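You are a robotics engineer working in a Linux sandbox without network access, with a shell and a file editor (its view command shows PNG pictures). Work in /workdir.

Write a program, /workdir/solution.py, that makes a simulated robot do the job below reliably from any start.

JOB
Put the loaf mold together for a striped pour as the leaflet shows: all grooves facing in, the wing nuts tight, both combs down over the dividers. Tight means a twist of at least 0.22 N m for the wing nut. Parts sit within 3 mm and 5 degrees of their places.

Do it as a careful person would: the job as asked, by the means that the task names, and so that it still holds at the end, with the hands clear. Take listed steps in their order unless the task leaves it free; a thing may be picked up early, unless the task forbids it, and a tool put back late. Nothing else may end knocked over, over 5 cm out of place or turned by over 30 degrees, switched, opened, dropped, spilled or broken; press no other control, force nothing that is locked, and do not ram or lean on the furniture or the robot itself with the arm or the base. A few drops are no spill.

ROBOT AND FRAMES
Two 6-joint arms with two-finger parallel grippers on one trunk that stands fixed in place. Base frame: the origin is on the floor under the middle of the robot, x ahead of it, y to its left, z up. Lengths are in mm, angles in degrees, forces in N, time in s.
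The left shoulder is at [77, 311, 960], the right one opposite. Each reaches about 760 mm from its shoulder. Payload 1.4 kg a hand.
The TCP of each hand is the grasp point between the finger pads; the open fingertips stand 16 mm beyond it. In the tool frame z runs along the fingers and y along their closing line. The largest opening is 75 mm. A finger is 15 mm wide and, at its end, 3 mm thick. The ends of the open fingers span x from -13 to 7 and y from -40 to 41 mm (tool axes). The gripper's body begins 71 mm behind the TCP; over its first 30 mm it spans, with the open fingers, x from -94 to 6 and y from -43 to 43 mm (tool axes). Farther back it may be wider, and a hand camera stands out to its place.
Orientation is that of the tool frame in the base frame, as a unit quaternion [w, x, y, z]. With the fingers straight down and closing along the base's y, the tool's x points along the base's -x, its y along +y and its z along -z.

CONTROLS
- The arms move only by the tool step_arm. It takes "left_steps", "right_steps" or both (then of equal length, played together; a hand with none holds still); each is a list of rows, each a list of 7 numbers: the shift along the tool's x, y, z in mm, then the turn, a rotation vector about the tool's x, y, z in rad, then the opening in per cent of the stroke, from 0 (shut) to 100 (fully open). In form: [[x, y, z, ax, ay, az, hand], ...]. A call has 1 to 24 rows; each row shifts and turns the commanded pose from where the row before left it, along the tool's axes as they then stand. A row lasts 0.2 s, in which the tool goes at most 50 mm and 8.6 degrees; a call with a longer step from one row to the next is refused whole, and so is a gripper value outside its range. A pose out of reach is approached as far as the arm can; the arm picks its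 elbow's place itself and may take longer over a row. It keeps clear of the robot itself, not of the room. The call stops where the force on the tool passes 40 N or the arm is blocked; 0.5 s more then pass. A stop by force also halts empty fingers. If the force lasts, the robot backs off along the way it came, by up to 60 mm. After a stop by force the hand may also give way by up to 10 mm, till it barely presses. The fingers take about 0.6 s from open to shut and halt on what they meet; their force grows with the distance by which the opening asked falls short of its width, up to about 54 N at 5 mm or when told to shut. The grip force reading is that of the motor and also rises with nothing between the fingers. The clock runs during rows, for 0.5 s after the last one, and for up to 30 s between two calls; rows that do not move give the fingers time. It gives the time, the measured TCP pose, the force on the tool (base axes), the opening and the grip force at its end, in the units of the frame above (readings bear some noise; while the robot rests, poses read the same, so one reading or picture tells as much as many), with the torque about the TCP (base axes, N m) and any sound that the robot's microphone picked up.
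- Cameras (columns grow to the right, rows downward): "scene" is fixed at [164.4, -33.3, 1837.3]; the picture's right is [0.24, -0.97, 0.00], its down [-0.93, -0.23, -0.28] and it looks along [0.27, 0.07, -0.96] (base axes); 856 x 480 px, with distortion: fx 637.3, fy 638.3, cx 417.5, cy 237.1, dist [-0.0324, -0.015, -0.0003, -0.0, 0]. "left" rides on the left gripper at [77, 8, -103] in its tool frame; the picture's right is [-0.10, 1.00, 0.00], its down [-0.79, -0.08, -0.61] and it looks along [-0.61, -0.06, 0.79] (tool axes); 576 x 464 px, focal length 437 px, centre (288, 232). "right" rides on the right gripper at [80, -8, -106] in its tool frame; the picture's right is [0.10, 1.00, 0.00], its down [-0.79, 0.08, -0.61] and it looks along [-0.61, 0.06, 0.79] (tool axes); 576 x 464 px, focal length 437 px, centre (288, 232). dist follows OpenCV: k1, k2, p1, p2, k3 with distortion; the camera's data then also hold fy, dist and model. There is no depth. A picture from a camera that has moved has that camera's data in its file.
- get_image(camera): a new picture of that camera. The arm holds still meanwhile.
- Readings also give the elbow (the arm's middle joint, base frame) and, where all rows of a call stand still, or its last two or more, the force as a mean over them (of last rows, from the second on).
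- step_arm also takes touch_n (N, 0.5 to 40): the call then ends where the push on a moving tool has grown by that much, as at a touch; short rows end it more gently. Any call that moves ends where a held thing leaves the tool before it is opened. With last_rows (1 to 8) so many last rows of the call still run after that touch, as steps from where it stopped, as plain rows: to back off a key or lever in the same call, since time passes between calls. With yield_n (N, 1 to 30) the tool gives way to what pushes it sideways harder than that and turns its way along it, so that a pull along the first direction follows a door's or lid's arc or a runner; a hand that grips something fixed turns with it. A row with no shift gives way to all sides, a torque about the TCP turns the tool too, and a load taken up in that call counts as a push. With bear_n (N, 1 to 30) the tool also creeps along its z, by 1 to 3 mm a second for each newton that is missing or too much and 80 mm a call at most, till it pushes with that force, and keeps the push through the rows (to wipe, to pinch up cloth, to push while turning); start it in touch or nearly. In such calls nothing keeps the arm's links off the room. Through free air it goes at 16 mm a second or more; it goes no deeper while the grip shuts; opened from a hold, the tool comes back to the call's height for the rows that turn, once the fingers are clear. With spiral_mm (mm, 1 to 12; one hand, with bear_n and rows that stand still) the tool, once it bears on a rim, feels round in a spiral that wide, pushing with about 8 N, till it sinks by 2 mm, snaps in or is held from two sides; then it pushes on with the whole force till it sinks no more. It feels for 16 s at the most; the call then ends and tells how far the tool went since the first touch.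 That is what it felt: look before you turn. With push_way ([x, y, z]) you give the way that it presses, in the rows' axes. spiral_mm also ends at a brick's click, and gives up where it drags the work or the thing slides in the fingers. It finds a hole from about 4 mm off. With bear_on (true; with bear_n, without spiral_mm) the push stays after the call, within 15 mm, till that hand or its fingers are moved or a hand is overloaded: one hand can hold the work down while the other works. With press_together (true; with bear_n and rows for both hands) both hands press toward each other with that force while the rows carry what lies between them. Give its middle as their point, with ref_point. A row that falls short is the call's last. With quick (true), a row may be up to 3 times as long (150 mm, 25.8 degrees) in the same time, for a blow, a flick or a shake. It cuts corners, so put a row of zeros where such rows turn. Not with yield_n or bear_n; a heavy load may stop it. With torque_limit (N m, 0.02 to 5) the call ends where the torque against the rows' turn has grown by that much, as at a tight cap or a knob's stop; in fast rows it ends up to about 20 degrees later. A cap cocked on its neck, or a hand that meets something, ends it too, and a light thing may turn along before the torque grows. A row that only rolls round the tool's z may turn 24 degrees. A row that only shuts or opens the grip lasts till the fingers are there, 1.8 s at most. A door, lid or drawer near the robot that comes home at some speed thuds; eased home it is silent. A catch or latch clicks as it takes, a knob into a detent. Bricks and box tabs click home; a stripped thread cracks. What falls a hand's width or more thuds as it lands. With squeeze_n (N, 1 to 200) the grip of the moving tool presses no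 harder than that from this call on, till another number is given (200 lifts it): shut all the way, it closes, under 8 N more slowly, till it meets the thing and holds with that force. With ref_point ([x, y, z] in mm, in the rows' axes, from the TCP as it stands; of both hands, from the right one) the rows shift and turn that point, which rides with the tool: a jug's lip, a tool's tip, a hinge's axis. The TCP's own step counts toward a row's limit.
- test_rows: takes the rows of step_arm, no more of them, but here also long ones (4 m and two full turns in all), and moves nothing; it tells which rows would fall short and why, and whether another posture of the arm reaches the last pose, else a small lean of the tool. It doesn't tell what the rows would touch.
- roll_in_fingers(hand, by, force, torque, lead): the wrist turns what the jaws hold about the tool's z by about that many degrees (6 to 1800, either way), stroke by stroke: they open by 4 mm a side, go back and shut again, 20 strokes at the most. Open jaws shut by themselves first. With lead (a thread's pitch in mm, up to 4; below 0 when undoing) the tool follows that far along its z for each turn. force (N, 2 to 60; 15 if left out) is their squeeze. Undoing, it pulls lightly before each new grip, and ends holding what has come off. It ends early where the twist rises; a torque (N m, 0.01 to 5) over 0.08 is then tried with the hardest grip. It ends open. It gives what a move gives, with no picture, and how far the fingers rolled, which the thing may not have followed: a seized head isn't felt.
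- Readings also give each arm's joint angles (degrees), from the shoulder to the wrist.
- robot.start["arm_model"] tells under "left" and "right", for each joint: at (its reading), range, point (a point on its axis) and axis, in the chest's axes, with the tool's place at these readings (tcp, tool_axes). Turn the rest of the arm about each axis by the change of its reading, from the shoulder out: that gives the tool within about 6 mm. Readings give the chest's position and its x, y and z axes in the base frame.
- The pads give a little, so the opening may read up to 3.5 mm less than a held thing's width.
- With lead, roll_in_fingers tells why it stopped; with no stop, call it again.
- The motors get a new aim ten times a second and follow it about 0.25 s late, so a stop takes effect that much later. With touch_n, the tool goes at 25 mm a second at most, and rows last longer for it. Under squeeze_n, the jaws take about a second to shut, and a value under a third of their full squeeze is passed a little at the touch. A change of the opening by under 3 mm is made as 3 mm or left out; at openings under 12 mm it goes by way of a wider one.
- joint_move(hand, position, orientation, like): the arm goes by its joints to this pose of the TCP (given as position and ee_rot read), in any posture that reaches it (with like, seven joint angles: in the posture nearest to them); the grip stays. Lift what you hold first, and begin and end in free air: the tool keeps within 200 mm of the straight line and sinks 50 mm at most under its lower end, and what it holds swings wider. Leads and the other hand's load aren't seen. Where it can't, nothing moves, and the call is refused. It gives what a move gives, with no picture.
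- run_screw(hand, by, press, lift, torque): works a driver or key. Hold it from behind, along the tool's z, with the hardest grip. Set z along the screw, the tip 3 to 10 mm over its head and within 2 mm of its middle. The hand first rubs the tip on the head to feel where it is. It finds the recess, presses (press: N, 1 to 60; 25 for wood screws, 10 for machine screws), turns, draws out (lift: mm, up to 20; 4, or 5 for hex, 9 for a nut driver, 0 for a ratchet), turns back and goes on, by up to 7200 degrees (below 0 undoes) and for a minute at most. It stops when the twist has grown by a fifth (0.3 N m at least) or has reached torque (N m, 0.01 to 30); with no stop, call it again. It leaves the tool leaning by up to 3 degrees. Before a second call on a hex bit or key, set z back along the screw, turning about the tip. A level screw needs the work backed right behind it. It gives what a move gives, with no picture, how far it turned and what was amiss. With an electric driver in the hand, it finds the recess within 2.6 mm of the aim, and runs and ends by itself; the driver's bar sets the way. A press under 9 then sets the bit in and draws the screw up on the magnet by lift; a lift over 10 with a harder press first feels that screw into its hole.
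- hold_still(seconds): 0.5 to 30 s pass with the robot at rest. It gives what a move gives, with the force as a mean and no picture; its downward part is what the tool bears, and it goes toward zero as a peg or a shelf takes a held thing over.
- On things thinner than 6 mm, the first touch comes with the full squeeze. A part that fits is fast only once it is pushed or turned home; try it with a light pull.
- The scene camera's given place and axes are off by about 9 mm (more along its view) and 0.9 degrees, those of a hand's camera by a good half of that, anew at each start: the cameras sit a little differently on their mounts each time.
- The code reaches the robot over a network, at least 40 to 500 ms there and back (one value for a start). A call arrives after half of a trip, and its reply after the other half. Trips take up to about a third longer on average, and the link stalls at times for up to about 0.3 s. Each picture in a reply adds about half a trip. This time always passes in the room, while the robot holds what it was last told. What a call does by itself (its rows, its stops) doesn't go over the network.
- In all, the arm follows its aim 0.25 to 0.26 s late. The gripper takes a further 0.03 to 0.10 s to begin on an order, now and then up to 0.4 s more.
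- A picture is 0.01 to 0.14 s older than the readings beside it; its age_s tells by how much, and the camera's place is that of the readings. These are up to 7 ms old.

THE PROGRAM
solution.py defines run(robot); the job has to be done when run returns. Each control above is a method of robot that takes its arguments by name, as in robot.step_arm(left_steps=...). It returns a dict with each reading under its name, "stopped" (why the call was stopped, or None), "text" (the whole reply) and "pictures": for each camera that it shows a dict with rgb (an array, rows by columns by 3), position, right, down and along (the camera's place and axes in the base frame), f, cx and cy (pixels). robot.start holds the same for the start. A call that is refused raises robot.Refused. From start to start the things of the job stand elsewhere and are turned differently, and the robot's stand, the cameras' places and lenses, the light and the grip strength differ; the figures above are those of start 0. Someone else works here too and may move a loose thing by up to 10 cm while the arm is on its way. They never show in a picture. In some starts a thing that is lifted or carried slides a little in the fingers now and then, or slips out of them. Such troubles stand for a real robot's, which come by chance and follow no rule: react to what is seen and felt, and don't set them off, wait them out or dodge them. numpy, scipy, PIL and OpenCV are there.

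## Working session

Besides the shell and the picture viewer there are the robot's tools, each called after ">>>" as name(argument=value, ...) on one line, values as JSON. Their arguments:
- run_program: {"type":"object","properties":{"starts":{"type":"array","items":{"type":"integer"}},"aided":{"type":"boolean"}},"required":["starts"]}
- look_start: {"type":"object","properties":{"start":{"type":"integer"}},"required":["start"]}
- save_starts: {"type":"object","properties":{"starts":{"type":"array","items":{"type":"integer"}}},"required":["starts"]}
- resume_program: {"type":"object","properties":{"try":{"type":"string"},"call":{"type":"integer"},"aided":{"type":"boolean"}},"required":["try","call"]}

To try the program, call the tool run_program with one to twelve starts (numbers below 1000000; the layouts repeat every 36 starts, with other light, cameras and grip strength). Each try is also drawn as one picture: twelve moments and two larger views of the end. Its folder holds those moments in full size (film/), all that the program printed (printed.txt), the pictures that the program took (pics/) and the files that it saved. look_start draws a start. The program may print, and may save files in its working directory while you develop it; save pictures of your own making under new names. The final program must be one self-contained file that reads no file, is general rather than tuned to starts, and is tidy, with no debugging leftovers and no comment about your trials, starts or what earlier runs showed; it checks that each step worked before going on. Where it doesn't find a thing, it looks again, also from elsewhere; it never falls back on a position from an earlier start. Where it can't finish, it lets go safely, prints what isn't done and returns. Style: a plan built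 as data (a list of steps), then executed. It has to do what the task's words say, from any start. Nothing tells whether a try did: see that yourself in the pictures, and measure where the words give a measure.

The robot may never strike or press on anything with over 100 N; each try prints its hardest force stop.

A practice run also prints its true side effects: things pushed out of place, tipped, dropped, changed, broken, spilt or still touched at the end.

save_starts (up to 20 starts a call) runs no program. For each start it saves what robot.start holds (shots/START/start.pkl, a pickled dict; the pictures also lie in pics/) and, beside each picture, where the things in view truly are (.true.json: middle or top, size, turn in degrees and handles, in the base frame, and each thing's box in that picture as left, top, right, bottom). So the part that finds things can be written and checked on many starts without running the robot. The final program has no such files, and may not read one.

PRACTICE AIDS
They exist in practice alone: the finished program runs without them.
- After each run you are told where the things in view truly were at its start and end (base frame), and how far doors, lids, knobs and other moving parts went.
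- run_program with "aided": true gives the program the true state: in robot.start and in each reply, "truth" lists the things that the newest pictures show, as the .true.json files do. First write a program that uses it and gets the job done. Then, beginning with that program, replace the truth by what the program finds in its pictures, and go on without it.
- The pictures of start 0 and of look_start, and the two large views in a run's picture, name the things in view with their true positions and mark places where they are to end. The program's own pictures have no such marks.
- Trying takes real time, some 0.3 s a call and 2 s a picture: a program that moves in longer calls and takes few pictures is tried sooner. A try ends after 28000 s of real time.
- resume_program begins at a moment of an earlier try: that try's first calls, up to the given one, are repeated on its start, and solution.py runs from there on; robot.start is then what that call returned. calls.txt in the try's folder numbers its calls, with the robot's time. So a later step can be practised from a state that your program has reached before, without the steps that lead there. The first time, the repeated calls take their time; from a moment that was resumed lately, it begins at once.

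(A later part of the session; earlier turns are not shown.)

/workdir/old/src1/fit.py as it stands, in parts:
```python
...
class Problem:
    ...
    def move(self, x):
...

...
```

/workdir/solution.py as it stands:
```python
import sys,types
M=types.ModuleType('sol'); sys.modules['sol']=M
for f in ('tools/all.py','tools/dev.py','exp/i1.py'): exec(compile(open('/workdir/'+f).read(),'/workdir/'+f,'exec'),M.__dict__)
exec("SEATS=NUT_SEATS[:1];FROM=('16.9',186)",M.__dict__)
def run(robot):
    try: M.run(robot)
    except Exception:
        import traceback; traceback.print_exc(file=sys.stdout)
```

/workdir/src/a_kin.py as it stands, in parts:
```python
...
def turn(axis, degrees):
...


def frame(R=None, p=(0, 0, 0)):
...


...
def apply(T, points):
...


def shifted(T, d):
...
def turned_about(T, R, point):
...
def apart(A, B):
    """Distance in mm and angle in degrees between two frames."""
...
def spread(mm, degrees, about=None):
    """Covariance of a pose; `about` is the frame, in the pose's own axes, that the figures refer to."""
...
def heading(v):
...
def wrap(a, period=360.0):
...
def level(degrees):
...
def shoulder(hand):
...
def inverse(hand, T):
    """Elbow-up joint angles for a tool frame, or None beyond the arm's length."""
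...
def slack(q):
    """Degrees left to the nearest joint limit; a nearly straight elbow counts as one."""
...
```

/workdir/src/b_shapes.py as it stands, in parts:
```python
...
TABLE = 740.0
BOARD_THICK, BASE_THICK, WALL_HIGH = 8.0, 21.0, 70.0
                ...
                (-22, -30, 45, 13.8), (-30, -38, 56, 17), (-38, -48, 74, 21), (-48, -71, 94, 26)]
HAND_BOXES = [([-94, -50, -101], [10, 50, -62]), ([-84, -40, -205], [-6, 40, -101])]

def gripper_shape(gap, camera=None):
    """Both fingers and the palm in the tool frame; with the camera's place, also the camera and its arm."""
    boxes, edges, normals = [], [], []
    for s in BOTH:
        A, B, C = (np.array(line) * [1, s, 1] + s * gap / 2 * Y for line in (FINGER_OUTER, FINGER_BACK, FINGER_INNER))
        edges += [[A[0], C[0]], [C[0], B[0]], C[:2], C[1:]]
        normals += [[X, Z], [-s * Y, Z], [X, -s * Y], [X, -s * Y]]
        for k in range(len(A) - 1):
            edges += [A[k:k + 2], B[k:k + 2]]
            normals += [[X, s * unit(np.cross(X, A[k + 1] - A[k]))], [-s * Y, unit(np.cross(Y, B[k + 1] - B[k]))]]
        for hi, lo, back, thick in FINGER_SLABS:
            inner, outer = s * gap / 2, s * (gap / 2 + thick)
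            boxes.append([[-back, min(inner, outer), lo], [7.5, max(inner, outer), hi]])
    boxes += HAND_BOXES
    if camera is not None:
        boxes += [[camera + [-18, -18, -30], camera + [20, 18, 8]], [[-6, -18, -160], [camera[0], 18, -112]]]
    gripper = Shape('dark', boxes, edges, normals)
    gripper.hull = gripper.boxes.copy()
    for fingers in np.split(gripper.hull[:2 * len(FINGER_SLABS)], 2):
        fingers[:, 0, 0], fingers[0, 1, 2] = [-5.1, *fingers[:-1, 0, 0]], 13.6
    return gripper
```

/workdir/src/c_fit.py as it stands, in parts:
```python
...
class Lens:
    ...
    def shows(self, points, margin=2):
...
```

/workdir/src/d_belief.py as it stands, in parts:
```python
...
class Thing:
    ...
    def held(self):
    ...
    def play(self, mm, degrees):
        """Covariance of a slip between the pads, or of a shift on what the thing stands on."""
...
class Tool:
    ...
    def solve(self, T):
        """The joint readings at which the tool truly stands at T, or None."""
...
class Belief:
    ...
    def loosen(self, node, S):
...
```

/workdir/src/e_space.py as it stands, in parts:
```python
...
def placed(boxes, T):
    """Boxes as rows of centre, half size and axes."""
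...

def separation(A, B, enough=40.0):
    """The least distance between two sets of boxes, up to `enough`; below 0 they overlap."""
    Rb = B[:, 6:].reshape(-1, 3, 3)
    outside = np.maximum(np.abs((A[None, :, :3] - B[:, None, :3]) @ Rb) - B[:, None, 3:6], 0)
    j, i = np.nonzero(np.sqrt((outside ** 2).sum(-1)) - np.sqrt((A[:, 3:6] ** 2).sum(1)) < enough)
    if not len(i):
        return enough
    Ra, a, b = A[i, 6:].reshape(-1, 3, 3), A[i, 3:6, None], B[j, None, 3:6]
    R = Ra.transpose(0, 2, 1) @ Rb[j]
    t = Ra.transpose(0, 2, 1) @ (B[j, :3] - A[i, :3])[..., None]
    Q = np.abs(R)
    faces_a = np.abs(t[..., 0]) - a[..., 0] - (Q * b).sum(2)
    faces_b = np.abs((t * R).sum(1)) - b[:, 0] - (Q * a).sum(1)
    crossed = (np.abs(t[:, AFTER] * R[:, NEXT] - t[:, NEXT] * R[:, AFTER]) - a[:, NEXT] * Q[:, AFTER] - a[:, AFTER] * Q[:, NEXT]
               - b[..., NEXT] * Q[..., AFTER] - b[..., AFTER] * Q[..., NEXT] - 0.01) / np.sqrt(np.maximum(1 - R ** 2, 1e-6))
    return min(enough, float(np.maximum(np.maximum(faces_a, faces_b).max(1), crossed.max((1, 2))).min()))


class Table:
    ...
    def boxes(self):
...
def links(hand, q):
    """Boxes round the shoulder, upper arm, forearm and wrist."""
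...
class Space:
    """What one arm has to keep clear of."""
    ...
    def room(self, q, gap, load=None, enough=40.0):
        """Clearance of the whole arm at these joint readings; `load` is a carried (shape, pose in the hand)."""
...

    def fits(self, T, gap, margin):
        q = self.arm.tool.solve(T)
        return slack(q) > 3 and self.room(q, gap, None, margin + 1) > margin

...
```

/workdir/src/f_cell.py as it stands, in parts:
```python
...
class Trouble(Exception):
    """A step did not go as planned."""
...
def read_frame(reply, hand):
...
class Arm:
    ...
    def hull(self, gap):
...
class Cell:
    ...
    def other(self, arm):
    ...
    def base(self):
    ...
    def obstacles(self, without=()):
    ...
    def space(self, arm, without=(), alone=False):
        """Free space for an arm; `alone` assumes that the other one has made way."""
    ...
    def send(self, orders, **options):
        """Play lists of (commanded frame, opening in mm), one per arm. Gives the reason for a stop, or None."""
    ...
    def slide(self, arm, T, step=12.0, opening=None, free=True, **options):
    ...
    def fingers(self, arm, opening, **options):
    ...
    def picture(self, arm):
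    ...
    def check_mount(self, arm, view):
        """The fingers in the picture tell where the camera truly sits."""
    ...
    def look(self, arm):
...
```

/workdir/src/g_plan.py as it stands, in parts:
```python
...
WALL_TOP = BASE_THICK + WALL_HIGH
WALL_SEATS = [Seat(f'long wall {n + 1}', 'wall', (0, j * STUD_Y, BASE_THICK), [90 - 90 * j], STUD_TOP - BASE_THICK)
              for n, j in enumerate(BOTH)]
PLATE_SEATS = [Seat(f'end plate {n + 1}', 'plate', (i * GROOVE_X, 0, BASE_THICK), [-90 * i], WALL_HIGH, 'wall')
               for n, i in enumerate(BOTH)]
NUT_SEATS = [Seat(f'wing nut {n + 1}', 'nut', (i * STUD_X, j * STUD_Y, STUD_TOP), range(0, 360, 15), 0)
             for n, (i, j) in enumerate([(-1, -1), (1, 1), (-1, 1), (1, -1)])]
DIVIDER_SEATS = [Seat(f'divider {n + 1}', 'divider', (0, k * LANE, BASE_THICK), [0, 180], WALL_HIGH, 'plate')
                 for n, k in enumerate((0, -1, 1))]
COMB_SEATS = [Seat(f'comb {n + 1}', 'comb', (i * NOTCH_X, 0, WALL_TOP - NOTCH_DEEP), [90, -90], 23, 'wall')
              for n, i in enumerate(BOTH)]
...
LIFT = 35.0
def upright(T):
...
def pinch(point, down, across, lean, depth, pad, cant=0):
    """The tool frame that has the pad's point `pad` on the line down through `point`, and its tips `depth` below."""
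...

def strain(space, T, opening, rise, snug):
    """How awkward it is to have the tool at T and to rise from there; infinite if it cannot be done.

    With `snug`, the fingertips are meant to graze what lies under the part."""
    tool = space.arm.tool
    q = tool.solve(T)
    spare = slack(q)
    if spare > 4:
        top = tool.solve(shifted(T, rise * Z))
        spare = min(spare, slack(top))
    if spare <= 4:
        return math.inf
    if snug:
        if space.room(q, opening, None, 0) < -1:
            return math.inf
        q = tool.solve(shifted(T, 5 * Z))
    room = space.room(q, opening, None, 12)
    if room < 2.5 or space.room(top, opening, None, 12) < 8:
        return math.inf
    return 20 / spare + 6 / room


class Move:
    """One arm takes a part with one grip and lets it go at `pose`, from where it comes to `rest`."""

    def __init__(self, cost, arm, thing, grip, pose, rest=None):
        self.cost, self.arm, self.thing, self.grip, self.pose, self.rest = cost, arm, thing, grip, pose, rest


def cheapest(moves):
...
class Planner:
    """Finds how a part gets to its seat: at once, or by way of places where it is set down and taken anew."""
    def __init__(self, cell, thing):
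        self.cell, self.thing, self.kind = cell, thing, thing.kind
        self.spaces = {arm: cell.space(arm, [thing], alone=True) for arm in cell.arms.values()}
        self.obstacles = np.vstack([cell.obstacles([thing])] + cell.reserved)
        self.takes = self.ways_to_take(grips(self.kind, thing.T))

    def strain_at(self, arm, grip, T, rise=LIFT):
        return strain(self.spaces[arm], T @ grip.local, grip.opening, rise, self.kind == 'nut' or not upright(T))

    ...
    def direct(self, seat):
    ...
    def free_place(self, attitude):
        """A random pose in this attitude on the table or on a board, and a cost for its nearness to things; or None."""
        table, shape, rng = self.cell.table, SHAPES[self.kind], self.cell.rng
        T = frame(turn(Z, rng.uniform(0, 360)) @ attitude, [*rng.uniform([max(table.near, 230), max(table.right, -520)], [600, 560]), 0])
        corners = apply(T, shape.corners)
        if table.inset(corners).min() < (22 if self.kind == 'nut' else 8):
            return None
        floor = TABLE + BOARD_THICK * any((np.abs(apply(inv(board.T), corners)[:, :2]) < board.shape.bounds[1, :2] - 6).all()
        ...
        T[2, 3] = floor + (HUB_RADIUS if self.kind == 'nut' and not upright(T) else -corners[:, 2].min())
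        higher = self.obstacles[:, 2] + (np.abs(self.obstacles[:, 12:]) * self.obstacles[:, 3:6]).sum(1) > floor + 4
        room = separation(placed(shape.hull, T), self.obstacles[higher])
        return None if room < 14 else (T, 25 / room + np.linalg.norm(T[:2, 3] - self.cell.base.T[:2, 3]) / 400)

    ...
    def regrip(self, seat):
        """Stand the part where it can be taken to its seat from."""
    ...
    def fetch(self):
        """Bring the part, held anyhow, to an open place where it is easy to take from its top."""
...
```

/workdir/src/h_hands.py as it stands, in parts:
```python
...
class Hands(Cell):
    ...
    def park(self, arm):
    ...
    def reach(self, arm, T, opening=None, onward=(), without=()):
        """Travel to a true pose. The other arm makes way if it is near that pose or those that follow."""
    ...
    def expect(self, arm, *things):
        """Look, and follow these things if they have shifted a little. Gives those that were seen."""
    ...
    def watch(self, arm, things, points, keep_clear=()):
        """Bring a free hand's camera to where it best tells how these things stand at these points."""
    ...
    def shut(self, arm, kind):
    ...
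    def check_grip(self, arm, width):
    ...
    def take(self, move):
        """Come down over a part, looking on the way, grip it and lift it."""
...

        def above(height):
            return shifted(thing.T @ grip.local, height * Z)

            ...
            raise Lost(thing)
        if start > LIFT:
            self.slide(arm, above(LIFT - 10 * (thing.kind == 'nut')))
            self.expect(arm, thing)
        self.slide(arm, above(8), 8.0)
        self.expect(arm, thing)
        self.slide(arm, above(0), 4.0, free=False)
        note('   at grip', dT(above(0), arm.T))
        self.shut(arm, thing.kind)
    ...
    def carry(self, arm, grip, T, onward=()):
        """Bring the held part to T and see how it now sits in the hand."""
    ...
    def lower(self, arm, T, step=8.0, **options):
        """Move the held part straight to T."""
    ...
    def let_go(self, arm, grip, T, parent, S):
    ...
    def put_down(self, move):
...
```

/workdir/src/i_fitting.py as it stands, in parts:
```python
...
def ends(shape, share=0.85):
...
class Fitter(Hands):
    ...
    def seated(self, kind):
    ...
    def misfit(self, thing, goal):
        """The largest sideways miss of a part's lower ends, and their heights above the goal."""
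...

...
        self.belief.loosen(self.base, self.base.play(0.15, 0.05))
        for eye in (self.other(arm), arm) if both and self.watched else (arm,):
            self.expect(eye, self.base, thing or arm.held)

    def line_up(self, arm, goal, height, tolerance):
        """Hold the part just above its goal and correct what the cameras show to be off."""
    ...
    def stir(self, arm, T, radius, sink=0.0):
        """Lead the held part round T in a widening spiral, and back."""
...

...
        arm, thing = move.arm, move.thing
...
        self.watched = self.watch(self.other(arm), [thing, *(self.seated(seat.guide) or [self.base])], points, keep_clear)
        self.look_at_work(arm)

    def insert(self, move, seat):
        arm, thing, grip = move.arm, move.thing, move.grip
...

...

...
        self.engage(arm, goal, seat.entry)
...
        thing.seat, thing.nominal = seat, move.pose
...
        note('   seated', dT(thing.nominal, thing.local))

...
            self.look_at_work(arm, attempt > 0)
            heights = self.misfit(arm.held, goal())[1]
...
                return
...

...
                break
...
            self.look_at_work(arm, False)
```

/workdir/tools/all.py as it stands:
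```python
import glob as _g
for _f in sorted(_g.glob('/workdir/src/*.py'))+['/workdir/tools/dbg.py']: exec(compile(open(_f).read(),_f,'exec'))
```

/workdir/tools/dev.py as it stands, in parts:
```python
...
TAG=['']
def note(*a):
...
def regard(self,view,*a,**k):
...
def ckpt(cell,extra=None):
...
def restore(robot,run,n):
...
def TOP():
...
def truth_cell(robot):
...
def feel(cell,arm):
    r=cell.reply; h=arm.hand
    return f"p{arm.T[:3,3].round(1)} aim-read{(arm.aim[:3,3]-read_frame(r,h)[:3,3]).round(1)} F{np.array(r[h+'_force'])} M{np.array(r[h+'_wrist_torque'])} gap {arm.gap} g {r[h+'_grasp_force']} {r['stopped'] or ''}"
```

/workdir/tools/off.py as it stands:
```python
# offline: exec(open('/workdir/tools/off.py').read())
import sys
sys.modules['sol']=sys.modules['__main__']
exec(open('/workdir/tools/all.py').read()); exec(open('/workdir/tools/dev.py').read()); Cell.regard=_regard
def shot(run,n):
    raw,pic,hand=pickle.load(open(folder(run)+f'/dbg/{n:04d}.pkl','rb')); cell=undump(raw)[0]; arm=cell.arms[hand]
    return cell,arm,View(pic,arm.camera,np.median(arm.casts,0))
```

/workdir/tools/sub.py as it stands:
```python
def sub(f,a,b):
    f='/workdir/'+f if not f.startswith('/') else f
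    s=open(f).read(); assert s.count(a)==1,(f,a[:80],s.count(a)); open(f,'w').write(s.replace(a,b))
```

View /workdir/pics/a.png

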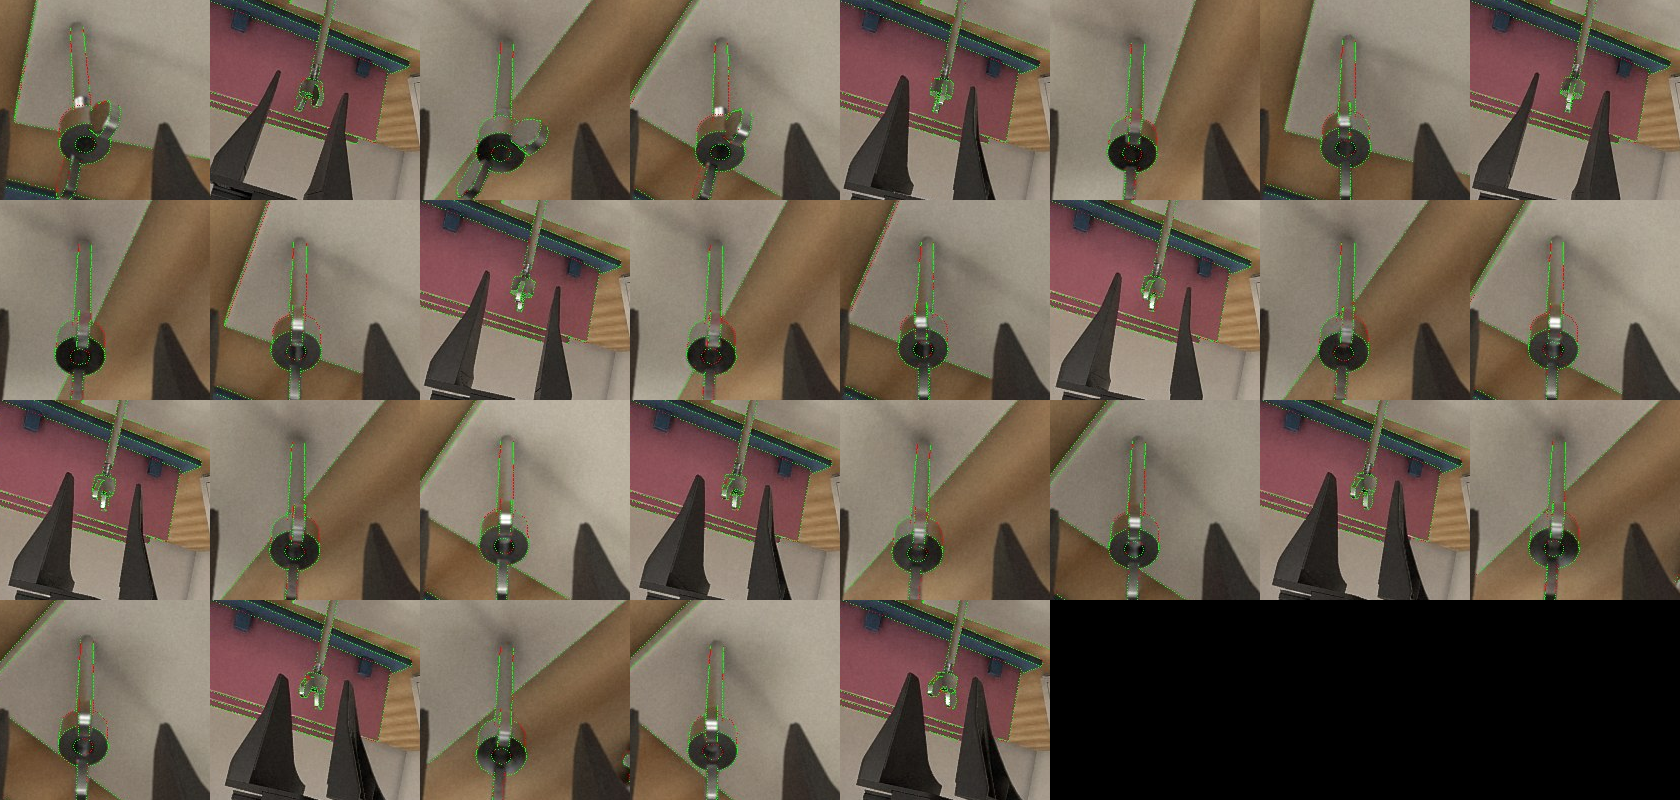

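```bash
cd /workdir && sed -n 1,8p tools/mont.py
python - <<'E'
exec(open('/workdir/tools/sub.py').read())
s=open('src/i_fitting.py').read()
a=s.index("        self.lower(arm, shifted(goal(), -3 * Z), 4.0, free=False, touch_n=12)\n        for attempt")
s=s[:a]+'''        self.sink(arm, goal)
        self.centre(arm, lambda: self.base.T @ move.pose @ frame(None, 0.5 * Y * (seat.kind == 'wall')))
        self.let_go(arm, grip, thing.T, self.base, spread([0.6, 0.6, 1.0], 0.5))
        thing.seat, thing.nominal = seat, move.pose
        self.look_at_work(arm, True, thing)
        note('   seated', dT(thing.nominal, thing.local))

    def sink(self, arm, goal):
        """Push the engaged part down to its seat, shaking it where it sticks."""
        for attempt in range(7):
            self.lower(arm, shifted(goal(), -2 * Z), 4.0, free=False, touch_n=12)
            self.look_at_work(arm, attempt > 0)
            heights = self.misfit(arm.held, goal())[1]
            note('   sunk', dT(goal(), arm.held.T), heights, feel(self, arm))
            if heights.mean() < 2.5:
                return
            self.stir(arm, shifted(goal(), max(heights.mean() - 8, -3) * Z), 2.5 + 0.6 * attempt, 3.0)
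        raise Trouble(f'a {arm.held.kind} does not go down')

    def centre(self, arm, goal):
        """Shift the part on its seat to the middle of its play."""
        push = np.zeros(3)
        for _ in range(4):
            off = (arm.held.middle - apply(goal(), arm.held.shape.middle)) * [1, 1, 0]
            note('   centre', off)
            if np.linalg.norm(off) < 0.8:
                break
            push = 0.6 * push - 0.7 * off
            self.lower(arm, shifted(goal(), push - 0.5 * Z), 2.0, free=False)
            self.look_at_work(arm, False)
'''
s=s.replace('''    def look_at_work(self, arm, both=True):''','''    def look_at_work(self, arm, both=True, thing=None):''').replace("*filter(None, [arm.held]))","thing or arm.held)")
s=s.replace('''        self.carry(arm, grip, shifted(goal(), (seat.entry + 15) * Z), [goal()])
        keep_clear = [arm.boxes(arm.tool.solve(goal() @ inv(thing.local)), grip.opening)]
        points = apply(shifted(goal(), seat.entry * Z), ends(thing.shape))
        self.watched = self.watch(self.other(arm), [thing, *(self.seated(seat.guide) or [self.base])], points, keep_clear)
        self.look_at_work(arm)
''','''        self.bring(move, seat, goal())
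''').replace('''    def insert(self, move, seat):''','''    def bring(self, move, seat, goal):
        """Hold the part over its seat, with the other hand's camera watching."""
        arm, thing = move.arm, move.thing
        self.carry(arm, move.grip, shifted(goal, (seat.entry + 15) * Z), [goal])
        keep_clear = [arm.boxes(arm.tool.solve(goal @ move.grip.local), move.grip.opening)]
        points = apply(shifted(goal, seat.entry * Z), ends(thing.shape))
        self.watched = self.watch(self.other(arm), [thing, *(self.seated(seat.guide) or [self.base])], points, keep_clear)
        self.look_at_work(arm)

    def insert(self, move, seat):''')
open('src/i_fitting.py','w').write(s)
E
cat > src/j_nuts.py <<'E'


# ---------------------------------------------------------------- the wing nuts

WING_SPAN, PITCH, THREAD = 35.0, 1.0, STUD_TOP - WALL_TOP
WING_OPENING = 50.0
TIGHT = 0.4


class Swing:
    """The half turn over which one arm can hold a nut on a stud by its wing tips.

    Rolls count counter-clockwise from the direction away from the shoulder. Far out, the hand leans about the tips."""

    def __init__(self, arm, stud, lean):
        self.arm, self.lean, self.away = arm, lean, heading(stud - shoulder(arm.hand))
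        self.first, self.cost = 90, math.inf

    def pose(self, foot, roll):
        """The tool frame for a nut whose hub stands at `foot`."""
        lean = -self.lean * math.cos(math.radians(roll))
        return pinch(foot + 13.5 * Z, -Z, level(self.away + roll + 90), lean, 8.0, [0.8, 0, 9])

    def rate(self, space, stud):
        rolls, spare = np.arange(-115, 116, 5), []
        for roll in rolls:
            q = self.arm.tool.solve(self.pose(stud, roll))
            spare.append(slack(q) if slack(q) < 0 or roll % 15 else min(slack(q), space.room(q, WING_OPENING, None, 15)))
        windows = [min(spare[k - 38:k + 1]) for k in range(38, len(rolls))]
        best = int(np.argmax(windows))
        if windows[best] > 2:
            self.first, self.cost = rolls[38 + best] - 5, self.lean / 8 + 15 / windows[best]
        return self


class NutRunner(Fitter):
    """Starts the nuts on their studs and turns them tight."""

    def swing(self, seat):
        stud, nuts = apply(self.base.T, seat.place), [nut for nut in self.all('nut') if nut.seat is seat]
        spaces = [self.space(arm, nuts, alone=True) for arm in self.arms.values()]
        return cheapest(Swing(space.arm, stud, lean).rate(space, stud) for space in spaces for lean in (0, 8, 16, 24))

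    def on_stud(self, nut, seat, yaw, height, S):
        self.belief.put(nut, frame(turn(Z, yaw - heading(self.base.T[:3, 0])), seat.place + height * Z), self.base, S)
        nut.seat = seat

    def start_nut(self, move, seat):
        """Set the nut on the stud until the thread has taken it, as a light pull shows."""
        arm, nut = move.arm, move.thing
        note('START', seat.name)

        def goal():
            return self.base.T @ move.pose @ frame(turn(Z, heading((inv(self.base.T @ move.pose) @ nut.T)[:3, 0])))

        self.bring(move, seat, self.base.T @ move.pose)
        for attempt in range(6):
            self.line_up(arm, goal, 3, 0.7)
            self.lower(arm, shifted(goal(), -3 * Z), 2.0, free=False)
            if attempt:
                self.stir(arm, shifted(goal(), -3 * Z), 1.5 + 0.5 * attempt)
            self.check_grip(arm, move.grip.width)
            self.belief.loosen(nut, nut.play(0.5, 8))
            self.look_at_work(arm)
            note('   pressed', dT(self.base.T @ move.pose, nut.T), feel(self, arm))
            low = arm.T
            self.slide(arm, shifted(low, 8 * Z), 2.0, free=False)
            note('   pulled', (arm.T - low)[:3, 3], feel(self, arm))
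            if (arm.T - low)[2, 3] < 3.5:
                self.slide(arm, low, free=False)
                yaw = heading(nut.T[:3, 0])
                self.let_go(arm, move.grip, nut.T, self.base, spread(1, 1))
                self.on_stud(nut, seat, yaw, -0.3, spread([0.15, 0.15, 0.6], [0.3, 0.3, 10]))
                self.look_at_work(arm, True, nut)
                note('   started', dT(move.pose, nut.local))
                return
        raise Trouble('a nut does not take on its thread')

    def twist_felt(self, arm):
        return float(np.array(self.reply[arm.hand + '_wrist_torque']) @ Z)

    def roll(self, swing, nut, start, end, step, lift=0.0, **options):
        """Lead the hand round the nut from one roll to another. Gives the reason for a stop, or None."""
        rolls = np.linspace(start, end, max(1, math.ceil(abs(end - start) / step)) + 1)[1:]
        foot, arm = nut.T[:3, 3], swing.arm
        heights = [lift * math.sin(math.pi * (roll - start) / (end - start)) if lift else PITCH * (roll - start) / 360 for roll in rolls]
        return self.go({arm: [arm.tool.solve(swing.pose(foot + h * Z, roll)) for roll, h in zip(rolls, heights)]}, **options)

    def roll_of(self, swing):
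        return wrap(heading(swing.arm.T[:3, 1]) - 90 - swing.away)

    def pinch_wings(self, swing, nut):
        """Shut the fingers on the wing tips at the start of a stroke. Gives the roll at which that is."""
        arm = swing.arm
        for attempt in range(6):
            roll = swing.first + 8 - (swing.first + 8 + swing.away + 90 - heading(nut.T[:3, 0])) % 180
            if abs(roll - self.roll_of(swing)) > 12:
                self.roll(swing, nut, self.roll_of(swing), roll, 7.5, 4.0, opening=WING_OPENING)
            else:
                self.slide(arm, swing.pose(nut.T[:3, 3], roll), opening=WING_OPENING)
            self.belief.loosen(self.base, self.base.play(0.2, 0.1))
            seen = self.expect(arm, self.base, nut)
            mm = apart(arm.T, swing.pose(nut.T[:3, 3], self.roll_of(swing)))[0]
            skew = wrap(heading(nut.T[:3, 0]) - heading(arm.T[:3, 1]), 180)
            if (mm < 2.0 and abs(skew) < 9) or attempt >= 3:
                self.shut(arm, 'wings')
                note('   wings', nut in seen, round(mm, 1), 'skew', round(skew), 'height', round(nut.local[2, 3] - STUD_TOP, 2), 'roll', round(roll), 'gap', arm.gap)
                if arm.gap > WING_SPAN - 5:
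                    return self.roll_of(swing)
                self.fingers(arm, WING_OPENING)
                self.belief.loosen(nut, spread([0, 0, 0.3], [0, 0, 25]))
        raise Trouble('cannot get hold of the wings of a nut')

    def tighten(self, seat):
        nut, swing = next(nut for nut in self.all('nut') if nut.seat is seat), self.swing(seat)
        if swing is None:
            raise Trouble(f'{seat.name} cannot be turned from here')
        arm, last = swing.arm, swing.first - 180
        note('TIGHTEN', seat.name, arm.hand, swing.lean, swing.first)
        roll = swing.first + 8 - (swing.first + 8 + swing.away + 90 - heading(nut.T[:3, 0])) % 180
        poses = [swing.pose(nut.T[:3, 3], r) for r in range(last, swing.first + 1, 30)]
        self.reach(arm, shifted(swing.pose(nut.T[:3, 3], roll), 22 * Z), WING_OPENING, poses)
        self.expect(arm, self.base, nut)
        for _ in range(int(2 * THREAD / PITCH) + 14):
            roll = self.pinch_wings(swing, nut)
            left = nut.local[2, 3] - WALL_TOP
            stopped = self.roll(swing, nut, roll, last, 7.5 if left > 1.8 else 3.0, free=False, torque_limit=0.2)
            note('   stroke', round(self.roll_of(swing)), feel(self, arm))
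            tight = (stopped or self.twist_felt(arm) > 0.15) and self.torque_up(swing)
            turned = roll - self.roll_of(swing)
            self.on_stud(nut, seat, heading(arm.T[:3, 1]), nut.local[2, 3] - STUD_TOP - PITCH * turned / 360, spread([0.15, 0.15, 0.3], [0.3, 0.3, 6]))
            self.go({arm: [arm.q]}, free=False)
            self.fingers(arm, WING_OPENING)
            if tight:
                self.slide(arm, shifted(arm.T, 25 * Z))
                self.belief.loosen(self.base, self.base.play(1, 1))
                self.expect(arm, self.base, nut)
                note('   tight', round(nut.local[2, 3] - WALL_TOP, 2))
                return
        raise Trouble(f'{seat.name} does not get tight')

    def torque_up(self, swing):
        """Wind the wrist on in small steps. True once the nut bears the twist that counts as tight."""
        arm, start = swing.arm, self.roll_of(swing)
        while start - self.roll_of(swing) < 20 and slack(inverse(arm.hand, arm.aim)) > 2:
            aim = turned_about(arm.aim, turn(Z, -1.5), arm.aim[:3, 3])
            self.send({arm: [(aim, 0.0)] * 4})
            note('      wind', round(self.roll_of(swing), 1), round(apart(arm.aim, read_frame(self.reply, arm.hand))[1], 1), feel(self, arm))
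            if self.twist_felt(arm) > TIGHT:
                return True
        return False
E
sed -i "s/SQUEEZE = {'nut': 18, 'base': 12}/SQUEEZE = {'nut': 18, 'wings': 30, 'base': 20}/" src/h_hands.py
cat > exp/i1.py <<'E'
SEATS=WALL_SEATS+PLATE_SEATS+NUT_SEATS+DIVIDER_SEATS+COMB_SEATS
FROM=None
def fit(cell,seat):
    TAG[0]=seat.name
    for n in range(4):
        P=[Planner(cell,th) for th in cell.all(seat.kind) if not th.seat]
        m=cheapest(p.direct(seat) for p in P)
        if m:
            cell.take(m)
            if seat.kind=='nut': cell.start_nut(m,seat); ckpt(cell); cell.tighten(seat)
            else: cell.insert(m,seat)
            return
        m=cheapest(p.regrip(seat) for p in P) or cheapest(p.fetch() for p in P)
        cell.take(m); cell.put_down(m)
def run(robot):
    if FROM:
        cell,_=restore(robot,*FROM); cell.__class__=TOP()
        for t in cell.things:
            if t.seat: t.seat=next(s for s in WALL_SEATS+PLATE_SEATS+NUT_SEATS+DIVIDER_SEATS+COMB_SEATS if s.name==t.seat.name)
    else:
        cell=truth_cell(robot)
        for a in cell.arms.values():
            v=cell.picture(a); cell.check_mount(a,v); cell.regard(v)
        for a in cell.arms.values():
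            cell.park(a); cell.look(a)
        for a in cell.arms.values():
            cell.watch(a,[cell.base],[cell.base.middle]); cell.look(a)
    for seat in SEATS:
        if any(t.seat is seat for t in cell.things): continue
        fit(cell,seat); ckpt(cell)
E
sed -i 's/for pose in seat.poses if steepness > 0.65)/for pose in seat.poses if steepness > (0.78 if self.kind == "nut" else 0.65))/' src/g_plan.py; sed -i "s/\"nut\"/'nut'/" src/g_plan.py
python tools/mk.py i1 "SEATS=NUT_SEATS[:1];FROM=('16.9',186)"; ls runs/016_start9/ckpt; tail -3 runs/016_start9/calls.txt | cut -c1-200; grep -n "^18[4-8]" runs/016_start9/calls.txt | cut -c1-120
```

```text
import sys,pickle,cv2,numpy as np,glob
def load(run):
    return pickle.load(open(folder(run)+'/shots.pkl','rb'))
def folder(run):
    r=str(run).split('_')
    return sorted(glob.glob(f'/workdir/runs/{int(r[0]):03d}_'+('start'+r[1] if len(r)>1 else '*')))[0]
def grid(ims,cols,out='/workdir/pics/a.png'):
    h=max(i.shape[0] for i in ims); w=max(i.shape[1] for i in ims)
0064.pkl
0103.pkl
0151.pkl
0186.pkl
0215.pkl
0250.pkl
0279.pkl
0314.pkl
0359.pkl
357 463.3 s get_image
358 463.8 s get_image
359 464.2 s get_image
184:184 249.3 s get_image
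185:185 249.8 s get_image
186:186 250.1 s get_image
187:187 253.2 s step_arm
188:188 254.5 s step_arm
```

```bash
cd /workdir && python tools/mk.py i1 "SEATS=NUT_SEATS[3:];FROM=('16_9',186)"
```

```text
(no output)
```

>>> resume_program(try="016_start9", call=186, aided=true)

```text
start 9: the program ran to its end; ended at 273 s after 10 calls; force stops 0; side effects: none; picture: runs/017_start9/film.png
truly, at the start (base frame, mm): mold base middle [427.0, 71.0, 789.0], turned -88.0 degrees; long wall middle [373.0, 574.0, 780.0], turned 33.0 degrees; grooved end plate middle [444.0, 359.0, 783.0], turned -89.0 degrees; long wall middle [346.0, 402.0, 783.0], turned 0.0 degrees; grooved end plate middle [314.0, 357.0, 783.0], turned -89.0 degrees; divider middle [406.0, -113.0, 790.0], turned 0.0 degrees; divider middle [406.0, -153.0, 790.0], turned 0.0 degrees; divider middle [406.0, -193.0, 790.0], turned 0.0 degrees; spacer comb middle [421.0, -250.0, 767.0], turned -90.0 degrees; spacer comb middle [421.0, -295.0, 767.0], turned -90.0 degrees; wing nut middle [216.0, -364.0, 747.0], turned -169.0 degrees; wing nut middle [197.0, -148.0, 747.0], turned 80.0 degrees; wing nut middle [315.0, -248.0, 755.0], turned -172.0 degrees; wing nut middle [213.0, 7.0, 747.0], turned 124.0 degrees; mold divider board middle [381.0, -210.0, 754.0], turned -90.0 degrees; mold wall board middle [379.0, 403.0, 750.0], turned -89.0 degrees
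truly, at the end (base frame, mm): mold base middle [427.0, 71.0, 789.0], turned -88.0 degrees; long wall middle [367.0, 68.0, 796.0], turned 92.0 degrees; grooved end plate middle [431.0, -37.0, 796.0], turned -88.0 degrees; long wall middle [489.0, 72.0, 796.0], turned -88.0 degrees; grooved end plate middle [424.0, 177.0, 796.0], turned 92.0 degrees; divider middle [408.0, -108.0, 790.0], turned -1.0 degrees; divider middle [408.0, -148.0, 790.0], turned -1.0 degrees; divider middle [408.0, -187.0, 790.0], turned -1.0 degrees; spacer comb middle [436.0, -246.0, 767.0], turned -88.0 degrees; spacer comb middle [421.0, -290.0, 767.0], turned -91.0 degrees; wing nut middle [216.0, -364.0, 747.0], turned -169.0 degrees; wing nut middle [197.0, -148.0, 747.0], turned 80.0 degrees; wing nut middle [300.0, -236.0, 755.0], turned -162.0 degrees; wing nut middle [213.0, 7.0, 747.0], turned 124.0 degrees; mold divider board middle [382.0, -204.0, 754.0], turned -91.0 degrees; loaf mold leaflet middle [660.0, 152.0, 873.0], turned -95.0 degrees
Traceback (most recent call last):
  File "solution.py", line 6, in run
    try: M.run(robot)
         ~~~~~^^^^^^^
  File "/workdir/exp/i1.py", line 30, in run
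    fit(cell,seat); ckpt(cell)
    ~~~^^^^^^^^^^^
  File "/workdir/exp/i1.py", line 14, in fit
    cell.take(m); cell.put_down(m)
    ~~~~~~~~~^^^
  File "/workdir/src/h_hands.py", line 163, in take
    raise Trouble(f'missed the grip on a {thing.kind}')
sol.Trouble: missed the grip on a nut
```

```bash
cd /workdir; cat runs/017_start9/notes.txt | sed -e 's/p\[.*aim-read//' | cut -c1-170
```

```text
[186] TAKE nut right [ 315.16 -247.11  755.94] lean 24 cost 7.8
[193]    at grip [-5.92  0.1  -6.95 -0.92 -1.91  0.12]
[194]    shut [ 1.7 -6.8 -7.8] F[-5.1 -3.8 15.7] M[ 0.84 -0.19  0.25] gap 11.7 g 18.0 
```

```bash
cd /workdir && python tools/v.py 17 0 999 3 1; cat runs/017_start9/looks.txt; grep -E "^#|right_position|right_force|stopped" runs/017_start9/replies.txt | cut -c1-150
```

```text
[188, 190, 192]
188 wing nut 4 com8:0.94/173/2 div7:0.95/142/5 wal3:0.90/91/6 div6:0.99/83/1 div5:0.99/77/0 pla2:0.92/56/0 nut12:0.81/75/6 com9:0.97/73/1 boa14:0.98/62/2 nut13:0.64/35/7 boa15:0.93/17/1 pla4:0.79/16/0 wal1:0.97/18/0
190 wing nut 4 com8:0.92/128/3 nut12:0.75/81/1 com9:0.80/70/3 boa14:0.98/70/2 div7:0.83/23/0 nut13:0.79/19/0
192 wing nut 4 com8:0.98/88/0 nut12:0.62/86/2 com9:0.62/67/1 boa14:1.00/67/1 div7:0.83/12/1
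#187 step_arm {'right_steps': 14}
right_position: [308.9, -249.2, 839.4]
right_force: [-0.8, -1.1, 0.3]
#189 step_arm {'right_steps': 5}
right_position: [306.8, -248.4, 785.8]
right_force: [0.7, 0.1, 0.5]
#191 step_arm {'right_steps': 3}
right_position: [309.3, -247.0, 772.4]
right_force: [-2.6, -3.3, 7.8]
#193 step_arm {'right_steps': 3}
right_position: [310.4, -245.1, 769.9]
right_force: [-5.2, -9.8, 20.9]
#194 step_arm {'right_steps': 6, 'squeeze_n': 18}
right_position: [305.6, -241.5, 767.3]
right_force: [-5.1, -3.8, 15.7]
#195 step_arm {'right_steps': 4}
right_position: [320.3, -245.1, 769.5]
right_force: [-2.1, -3.9, 12.9]
#196 step_arm {'right_steps': 3}
right_position: [320.8, -245.3, 802.4]
right_force: [-0.9, -0.2, 0.0]
```

View /workdir/pics/a.png

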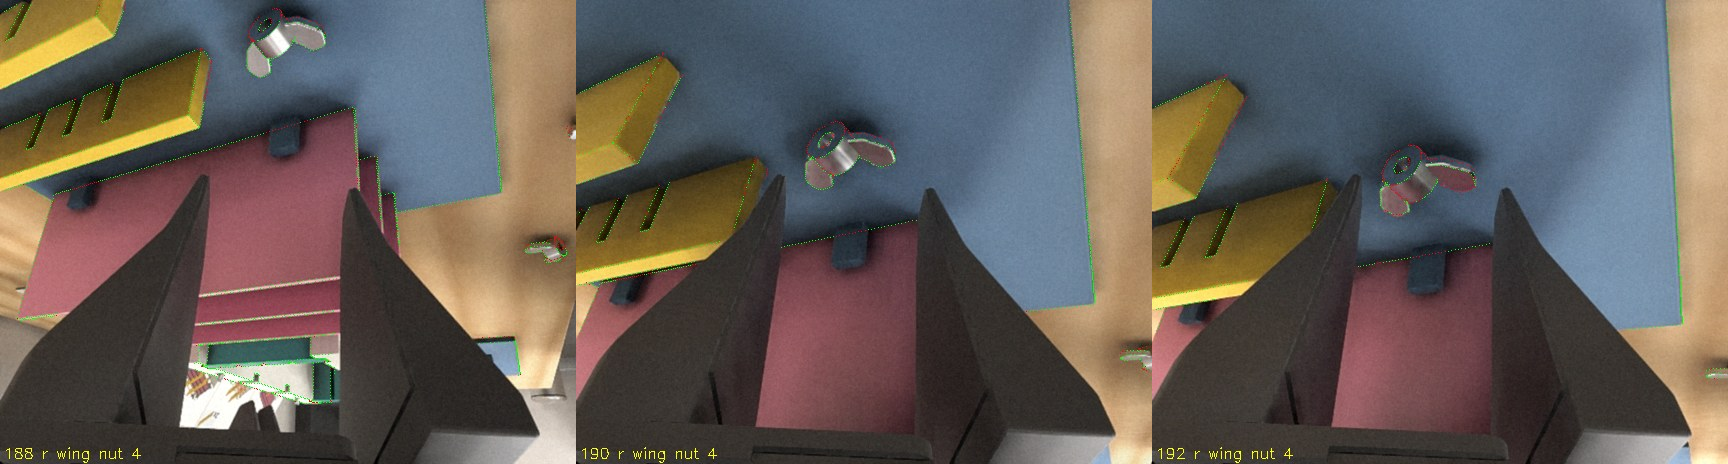

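View /workdir/runs/017_start9/film.png

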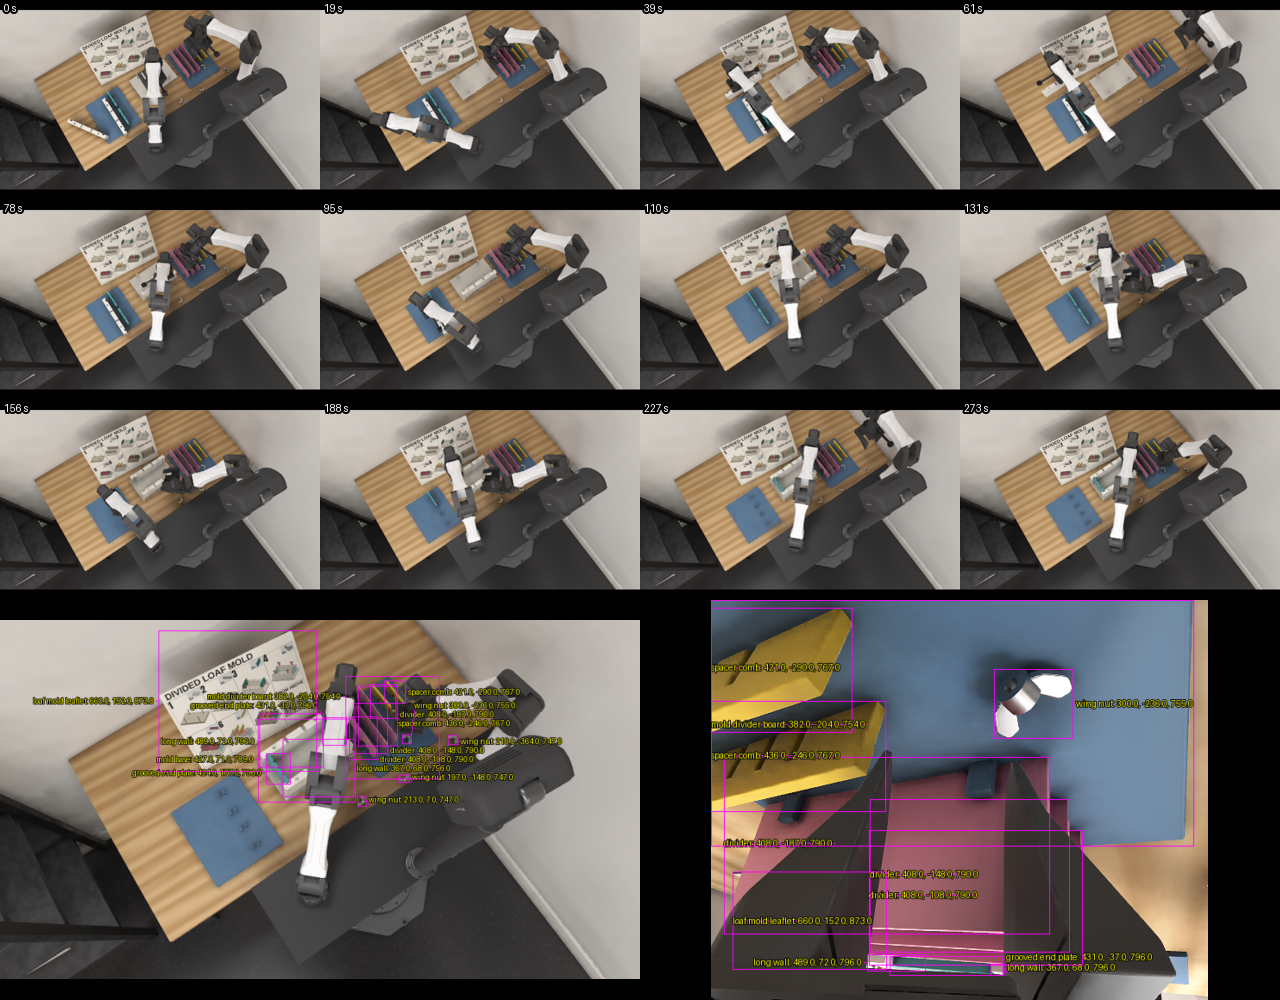

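```bash
cd /workdir && cat > /tmp/a.py <<'E'
exec(open('/workdir/tools/off.py').read())
cell,arm,v=shot(17,192)
print(arm.T.round(2),arm.gap)
H=placed(arm.hull(arm.gap),arm.T)
for t in cell.things:
    d=[separation(H[k:k+1],placed(t.shape.hull,t.T)) for k in range(len(H))]
    if min(d)<25: print(t.kind,t.middle,np.round(d,0)); print(apply(inv(arm.T)@t.T,t.shape.corners).round())
print([separation(l[None],cell.obstacles()) for l in links('right',arm.q)])
print(arm.hull(arm.gap))
E
python /tmp/a.py; grep -A22 "^#193" runs/017_start9/replies.txt | cut -c1-200 | grep -v left
```

```text
[[  -0.46   -0.86    0.2   309.98]
 [  -0.83    0.5     0.25 -248.42]
 [  -0.32   -0.05   -0.95  773.64]
 [   0.      0.      0.      1.  ]] 42.9
divider [ 406.1  -153.25  790.63] [40. 40. 40. 40. 40. 40. 40. 40. 40. 40. 40. 40. 40. 40. 40. 40. 37. 24. 28. 40. 40. 40.]
[[ -64.   55.   45.]
 [ -94.   52.  -34.]
 [ -67.   57.   46.]
 [ -97.   54.  -34.]
 [-161. -125.   88.]
 [-191. -128.    8.]
 [-163. -124.   89.]
 [-193. -127.    9.]]
divider [ 405.88 -193.26  790.57] [40. 40. 40. 40. 40. 40. 36. 29. 18. 33. 31. 27. 23. 18. 15. 10.  2.  4. 18. 40. 40. 40.]
[[ -31.   35.   35.]
 [ -61.   32.  -44.]
 [ -34.   37.   36.]
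 [ -63.   34.  -43.]
 [-128. -145.   78.]
 [-157. -148.   -2.]
 [-130. -144.   78.]
 [-160. -147.   -1.]]
comb [ 421.2  -250.15  766.9 ] [13. 11.  8.  5. 10. 17. 25. 33. 40. 40. 40. 40. 40. 40. 40. 40. 40. 40. 40. 40. 40. 40.]
[[  -5.  -35.   31.]
 [ -17.  -37.   -5.]
 [ -12.  -31.   33.]
 [ -24.  -33.   -3.]
 [ -72. -160.   60.]
 [ -84. -162.   24.]
 [ -79. -156.   62.]
 [ -91. -158.   26.]]
comb [ 420.99 -295.54  767.09] [32. 31. 29. 28. 25. 21. 22. 27. 34. 40. 40. 40. 40. 40. 40. 40. 40. 40. 40. 40. 40. 40.]
[[  32.  -58.   19.]
 [  20.  -60.  -17.]
 [  26.  -54.   21.]
 [  14.  -56.  -15.]
 [ -35. -182.   48.]
 [ -47. -184.   12.]
 [ -41. -178.   50.]
 [ -53. -180.   14.]]
nut [ 315.61 -247.4   754.94] [ 6.  6.  9. 16. 26. 34. 40. 40. 40.  5.  8. 13. 20. 30. 37. 40. 40. 40. 40. 40. 40. 40.]
[[  2. -23.  28.]
 [-12. -11.  32.]
 [ -3. -23.  13.]
 [-17. -12.  18.]
 [ 22.   5.  20.]
 [  7.  17.  25.]
 [ 17.   5.   6.]
 [  3.  16.  11.]]
board [ 380.73 -210.    743.93] [11. 15. 21. 28. 38. 40. 40. 40. 40.  9. 12. 18. 25. 35. 40. 40. 40. 40. 40. 40. 40. 40.]
[[ 110.   21.   -3.]
 [ 108.   20.  -10.]
 [ -88.  141.   58.]
 [ -91.  141.   50.]
 [ -19. -221.   54.]
 [ -22. -221.   47.]
 [-218. -100.  114.]
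 [-221. -101.  107.]]
[-10.0, 21.052517239777245, 40.0, 40.0]
[[[  -5.1   -24.7    10.  ]
  [   7.5   -21.5    13.6 ]]

 [[  -8.    -25.8     4.  ]
  [   7.5   -21.5    10.  ]]

 [[ -14.    -27.2    -4.  ]
  [   7.5   -21.5     4.  ]]

 [[ -21.    -28.9   -14.  ]
  [   7.5   -21.5    -4.  ]]

 [[ -30.    -32.    -22.  ]
  [   7.5   -21.5   -14.  ]]

 [[ -37.    -35.3   -30.  ]
  [   7.5   -21.5   -22.  ]]

 [[ -45.    -38.5   -38.  ]
  [   7.5   -21.5   -30.  ]]

 [[ -56.    -42.5   -48.  ]
  [   7.5   -21.5   -38.  ]]

 [[ -74.    -47.5   -71.  ]
  [   7.5   -21.5   -48.  ]]

 [[  -5.1    21.5    10.  ]
  [   7.5    24.7    13.6 ]]

 [[  -8.     21.5     4.  ]
  [   7.5    25.8    10.  ]]

 [[ -14.     21.5    -4.  ]
  [   7.5    27.2     4.  ]]

 [[ -21.     21.5   -14.  ]
  [   7.5    28.9    -4.  ]]

 [[ -30.     21.5   -22.  ]
  [   7.5    32.    -14.  ]]

 [[ -37.     21.5   -30.  ]
  [   7.5    35.3   -22.  ]]

 [[ -45.     21.5   -38.  ]
  [   7.5    38.5   -30.  ]]

 [[ -56.     21.5   -48.  ]
  [   7.5    42.5   -38.  ]]

 [[ -74.     21.5   -71.  ]
  [   7.5    47.5   -48.  ]]

 [[ -94.    -50.   -101.  ]
  [  10.     50.    -62.  ]]

 [[ -84.    -40.   -205.  ]
  [  -6.     40.   -101.  ]]

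 [[  58.5   -21.39 -131.75]
  [  96.5    14.61  -93.75]]

 [[  -6.    -18.   -160.  ]
  [  76.5    18.   -112.  ]]]
#193 step_arm {'right_steps': 3}
t: 265.7
right_position: [310.4, -245.1, 769.9]
right_ee_rot: [0.163, -0.479, 0.859, 0.078]
right_force: [-5.2, -9.8, 20.9]
right_wrist_torque: [1.71, -0.18, 0.36]
right_finger_gap: 42.9
right_grasp_force: 0.0
right_joint angles: [10.0, 12.2, 0.0, 146.2, 6.4, 75.6, -46.4]
right_elbow: [134.9, -286.9, 1218.0]
right joints allow a turn about the tool's z of: [180.0, -70.0]
chest position: [-0.4, -0.1, 960.1]
chest axes: [[1.0, 0.0, 0.0004], [0.0, 1.0, 0.0001], [-0.0004, -0.0001, 1.0]]
#194 step_arm {'right_steps': 6, 'squeeze_n': 18}
t: 269.8
```

```bash
cd /workdir && python - <<'E'
exec(open('/workdir/tools/sub.py').read())
sub('src/b_shapes.py',"""        fingers[:, 0, 0], fingers[0, 1, 2] = [-5.1, *fingers[:-1, 0, 0]], 13.6
""","""        fingers[:, 0, 0], fingers[0, 1, 2] = -FINGER_REACH, 13.6
""")
sub('src/b_shapes.py',"""HAND_BOXES =""","""FINGER_REACH = np.array([5.1, 9, 17, 30, 43, 53, 63, 75, 94])
HAND_BOXES =""")
s=open('src/g_plan.py').read()
a=s.index('def strain('); b=s.index('class Move:')
s=s[:a]+'''def strain(space, T, opening, rise):
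    """How awkward it is to have the tool at T and to rise from there; infinite if it cannot be done."""
    tool = space.arm.tool
    q = tool.solve(T)
    spare = slack(q)
    if spare > 4:
        top = tool.solve(shifted(T, rise * Z))
        spare = min(spare, slack(top))
    if spare <= 4:
        return math.inf
    room = space.room(q, opening, None, 12)
    if room < 3 or space.room(top, opening, None, 12) < 6:
        return math.inf
    return 20 / spare + 12 / room


'''+s[b:]
s=s.replace("""        self.spaces = {arm: cell.space(arm, [thing], alone=True) for arm in cell.arms.values()}
""","""        self.spaces = {arm: cell.space(arm, [thing], alone=True).grazing() for arm in cell.arms.values()}
""").replace("grip.opening, rise, self.kind == 'nut' or not upright(T))","grip.opening, rise)")
open('src/g_plan.py','w').write(s)
sub('src/e_space.py',"""    def fits(self""","""    def grazing(self):
        \"\"\"The same space for fingertips that are meant to come down to the table or a board.\"\"\"
        rows = self.obstacles.copy()
        rows[tops(rows) < TABLE + BOARD_THICK + 3, 2] -= 4
        return Space(self.arm, rows)

    def fits(self""")
sub('src/e_space.py',"""def separation(""","""def tops(rows):
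    return rows[:, 2] + (np.abs(rows[:, 12:]) * rows[:, 3:6]).sum(1)


def separation(""")
sub('src/g_plan.py',"""        higher = self.obstacles[:, 2] + (np.abs(self.obstacles[:, 12:]) * self.obstacles[:, 3:6]).sum(1) > floor + 4
        room = separation(placed(shape.hull, T), self.obstacles[higher])""","""        room = separation(placed(shape.hull, T), self.obstacles[tops(self.obstacles) > floor + 4])""")
sub('src/h_hands.py',"""        if start > LIFT:
            self.slide(arm, above(LIFT - 10 * (thing.kind == 'nut')))
            self.expect(arm, thing)
        self.slide(arm, above(8), 8.0)
        self.expect(arm, thing)
        self.slide(arm, above(0), 4.0, free=False)
""","""        for height in [LIFT - 10 * (thing.kind == 'nut')] * (start > LIFT) + [8, 0]:
            if self.slide(arm, above(height), 6.0, free=height > 0, touch_n=7) and apart(arm.T, above(height))[0] > 3:
                note('   blocked', height, dT(above(0), arm.T), feel(self, arm))
                self.slide(arm, above(start))
                raise Trouble(f'the hand is blocked over a {thing.kind}')
            if height:
                self.expect(arm, thing)
""")
E
python tools/mk.py i1 "SEATS=NUT_SEATS[3:];FROM=('16_9',186)"
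```

```text
(no output)
```

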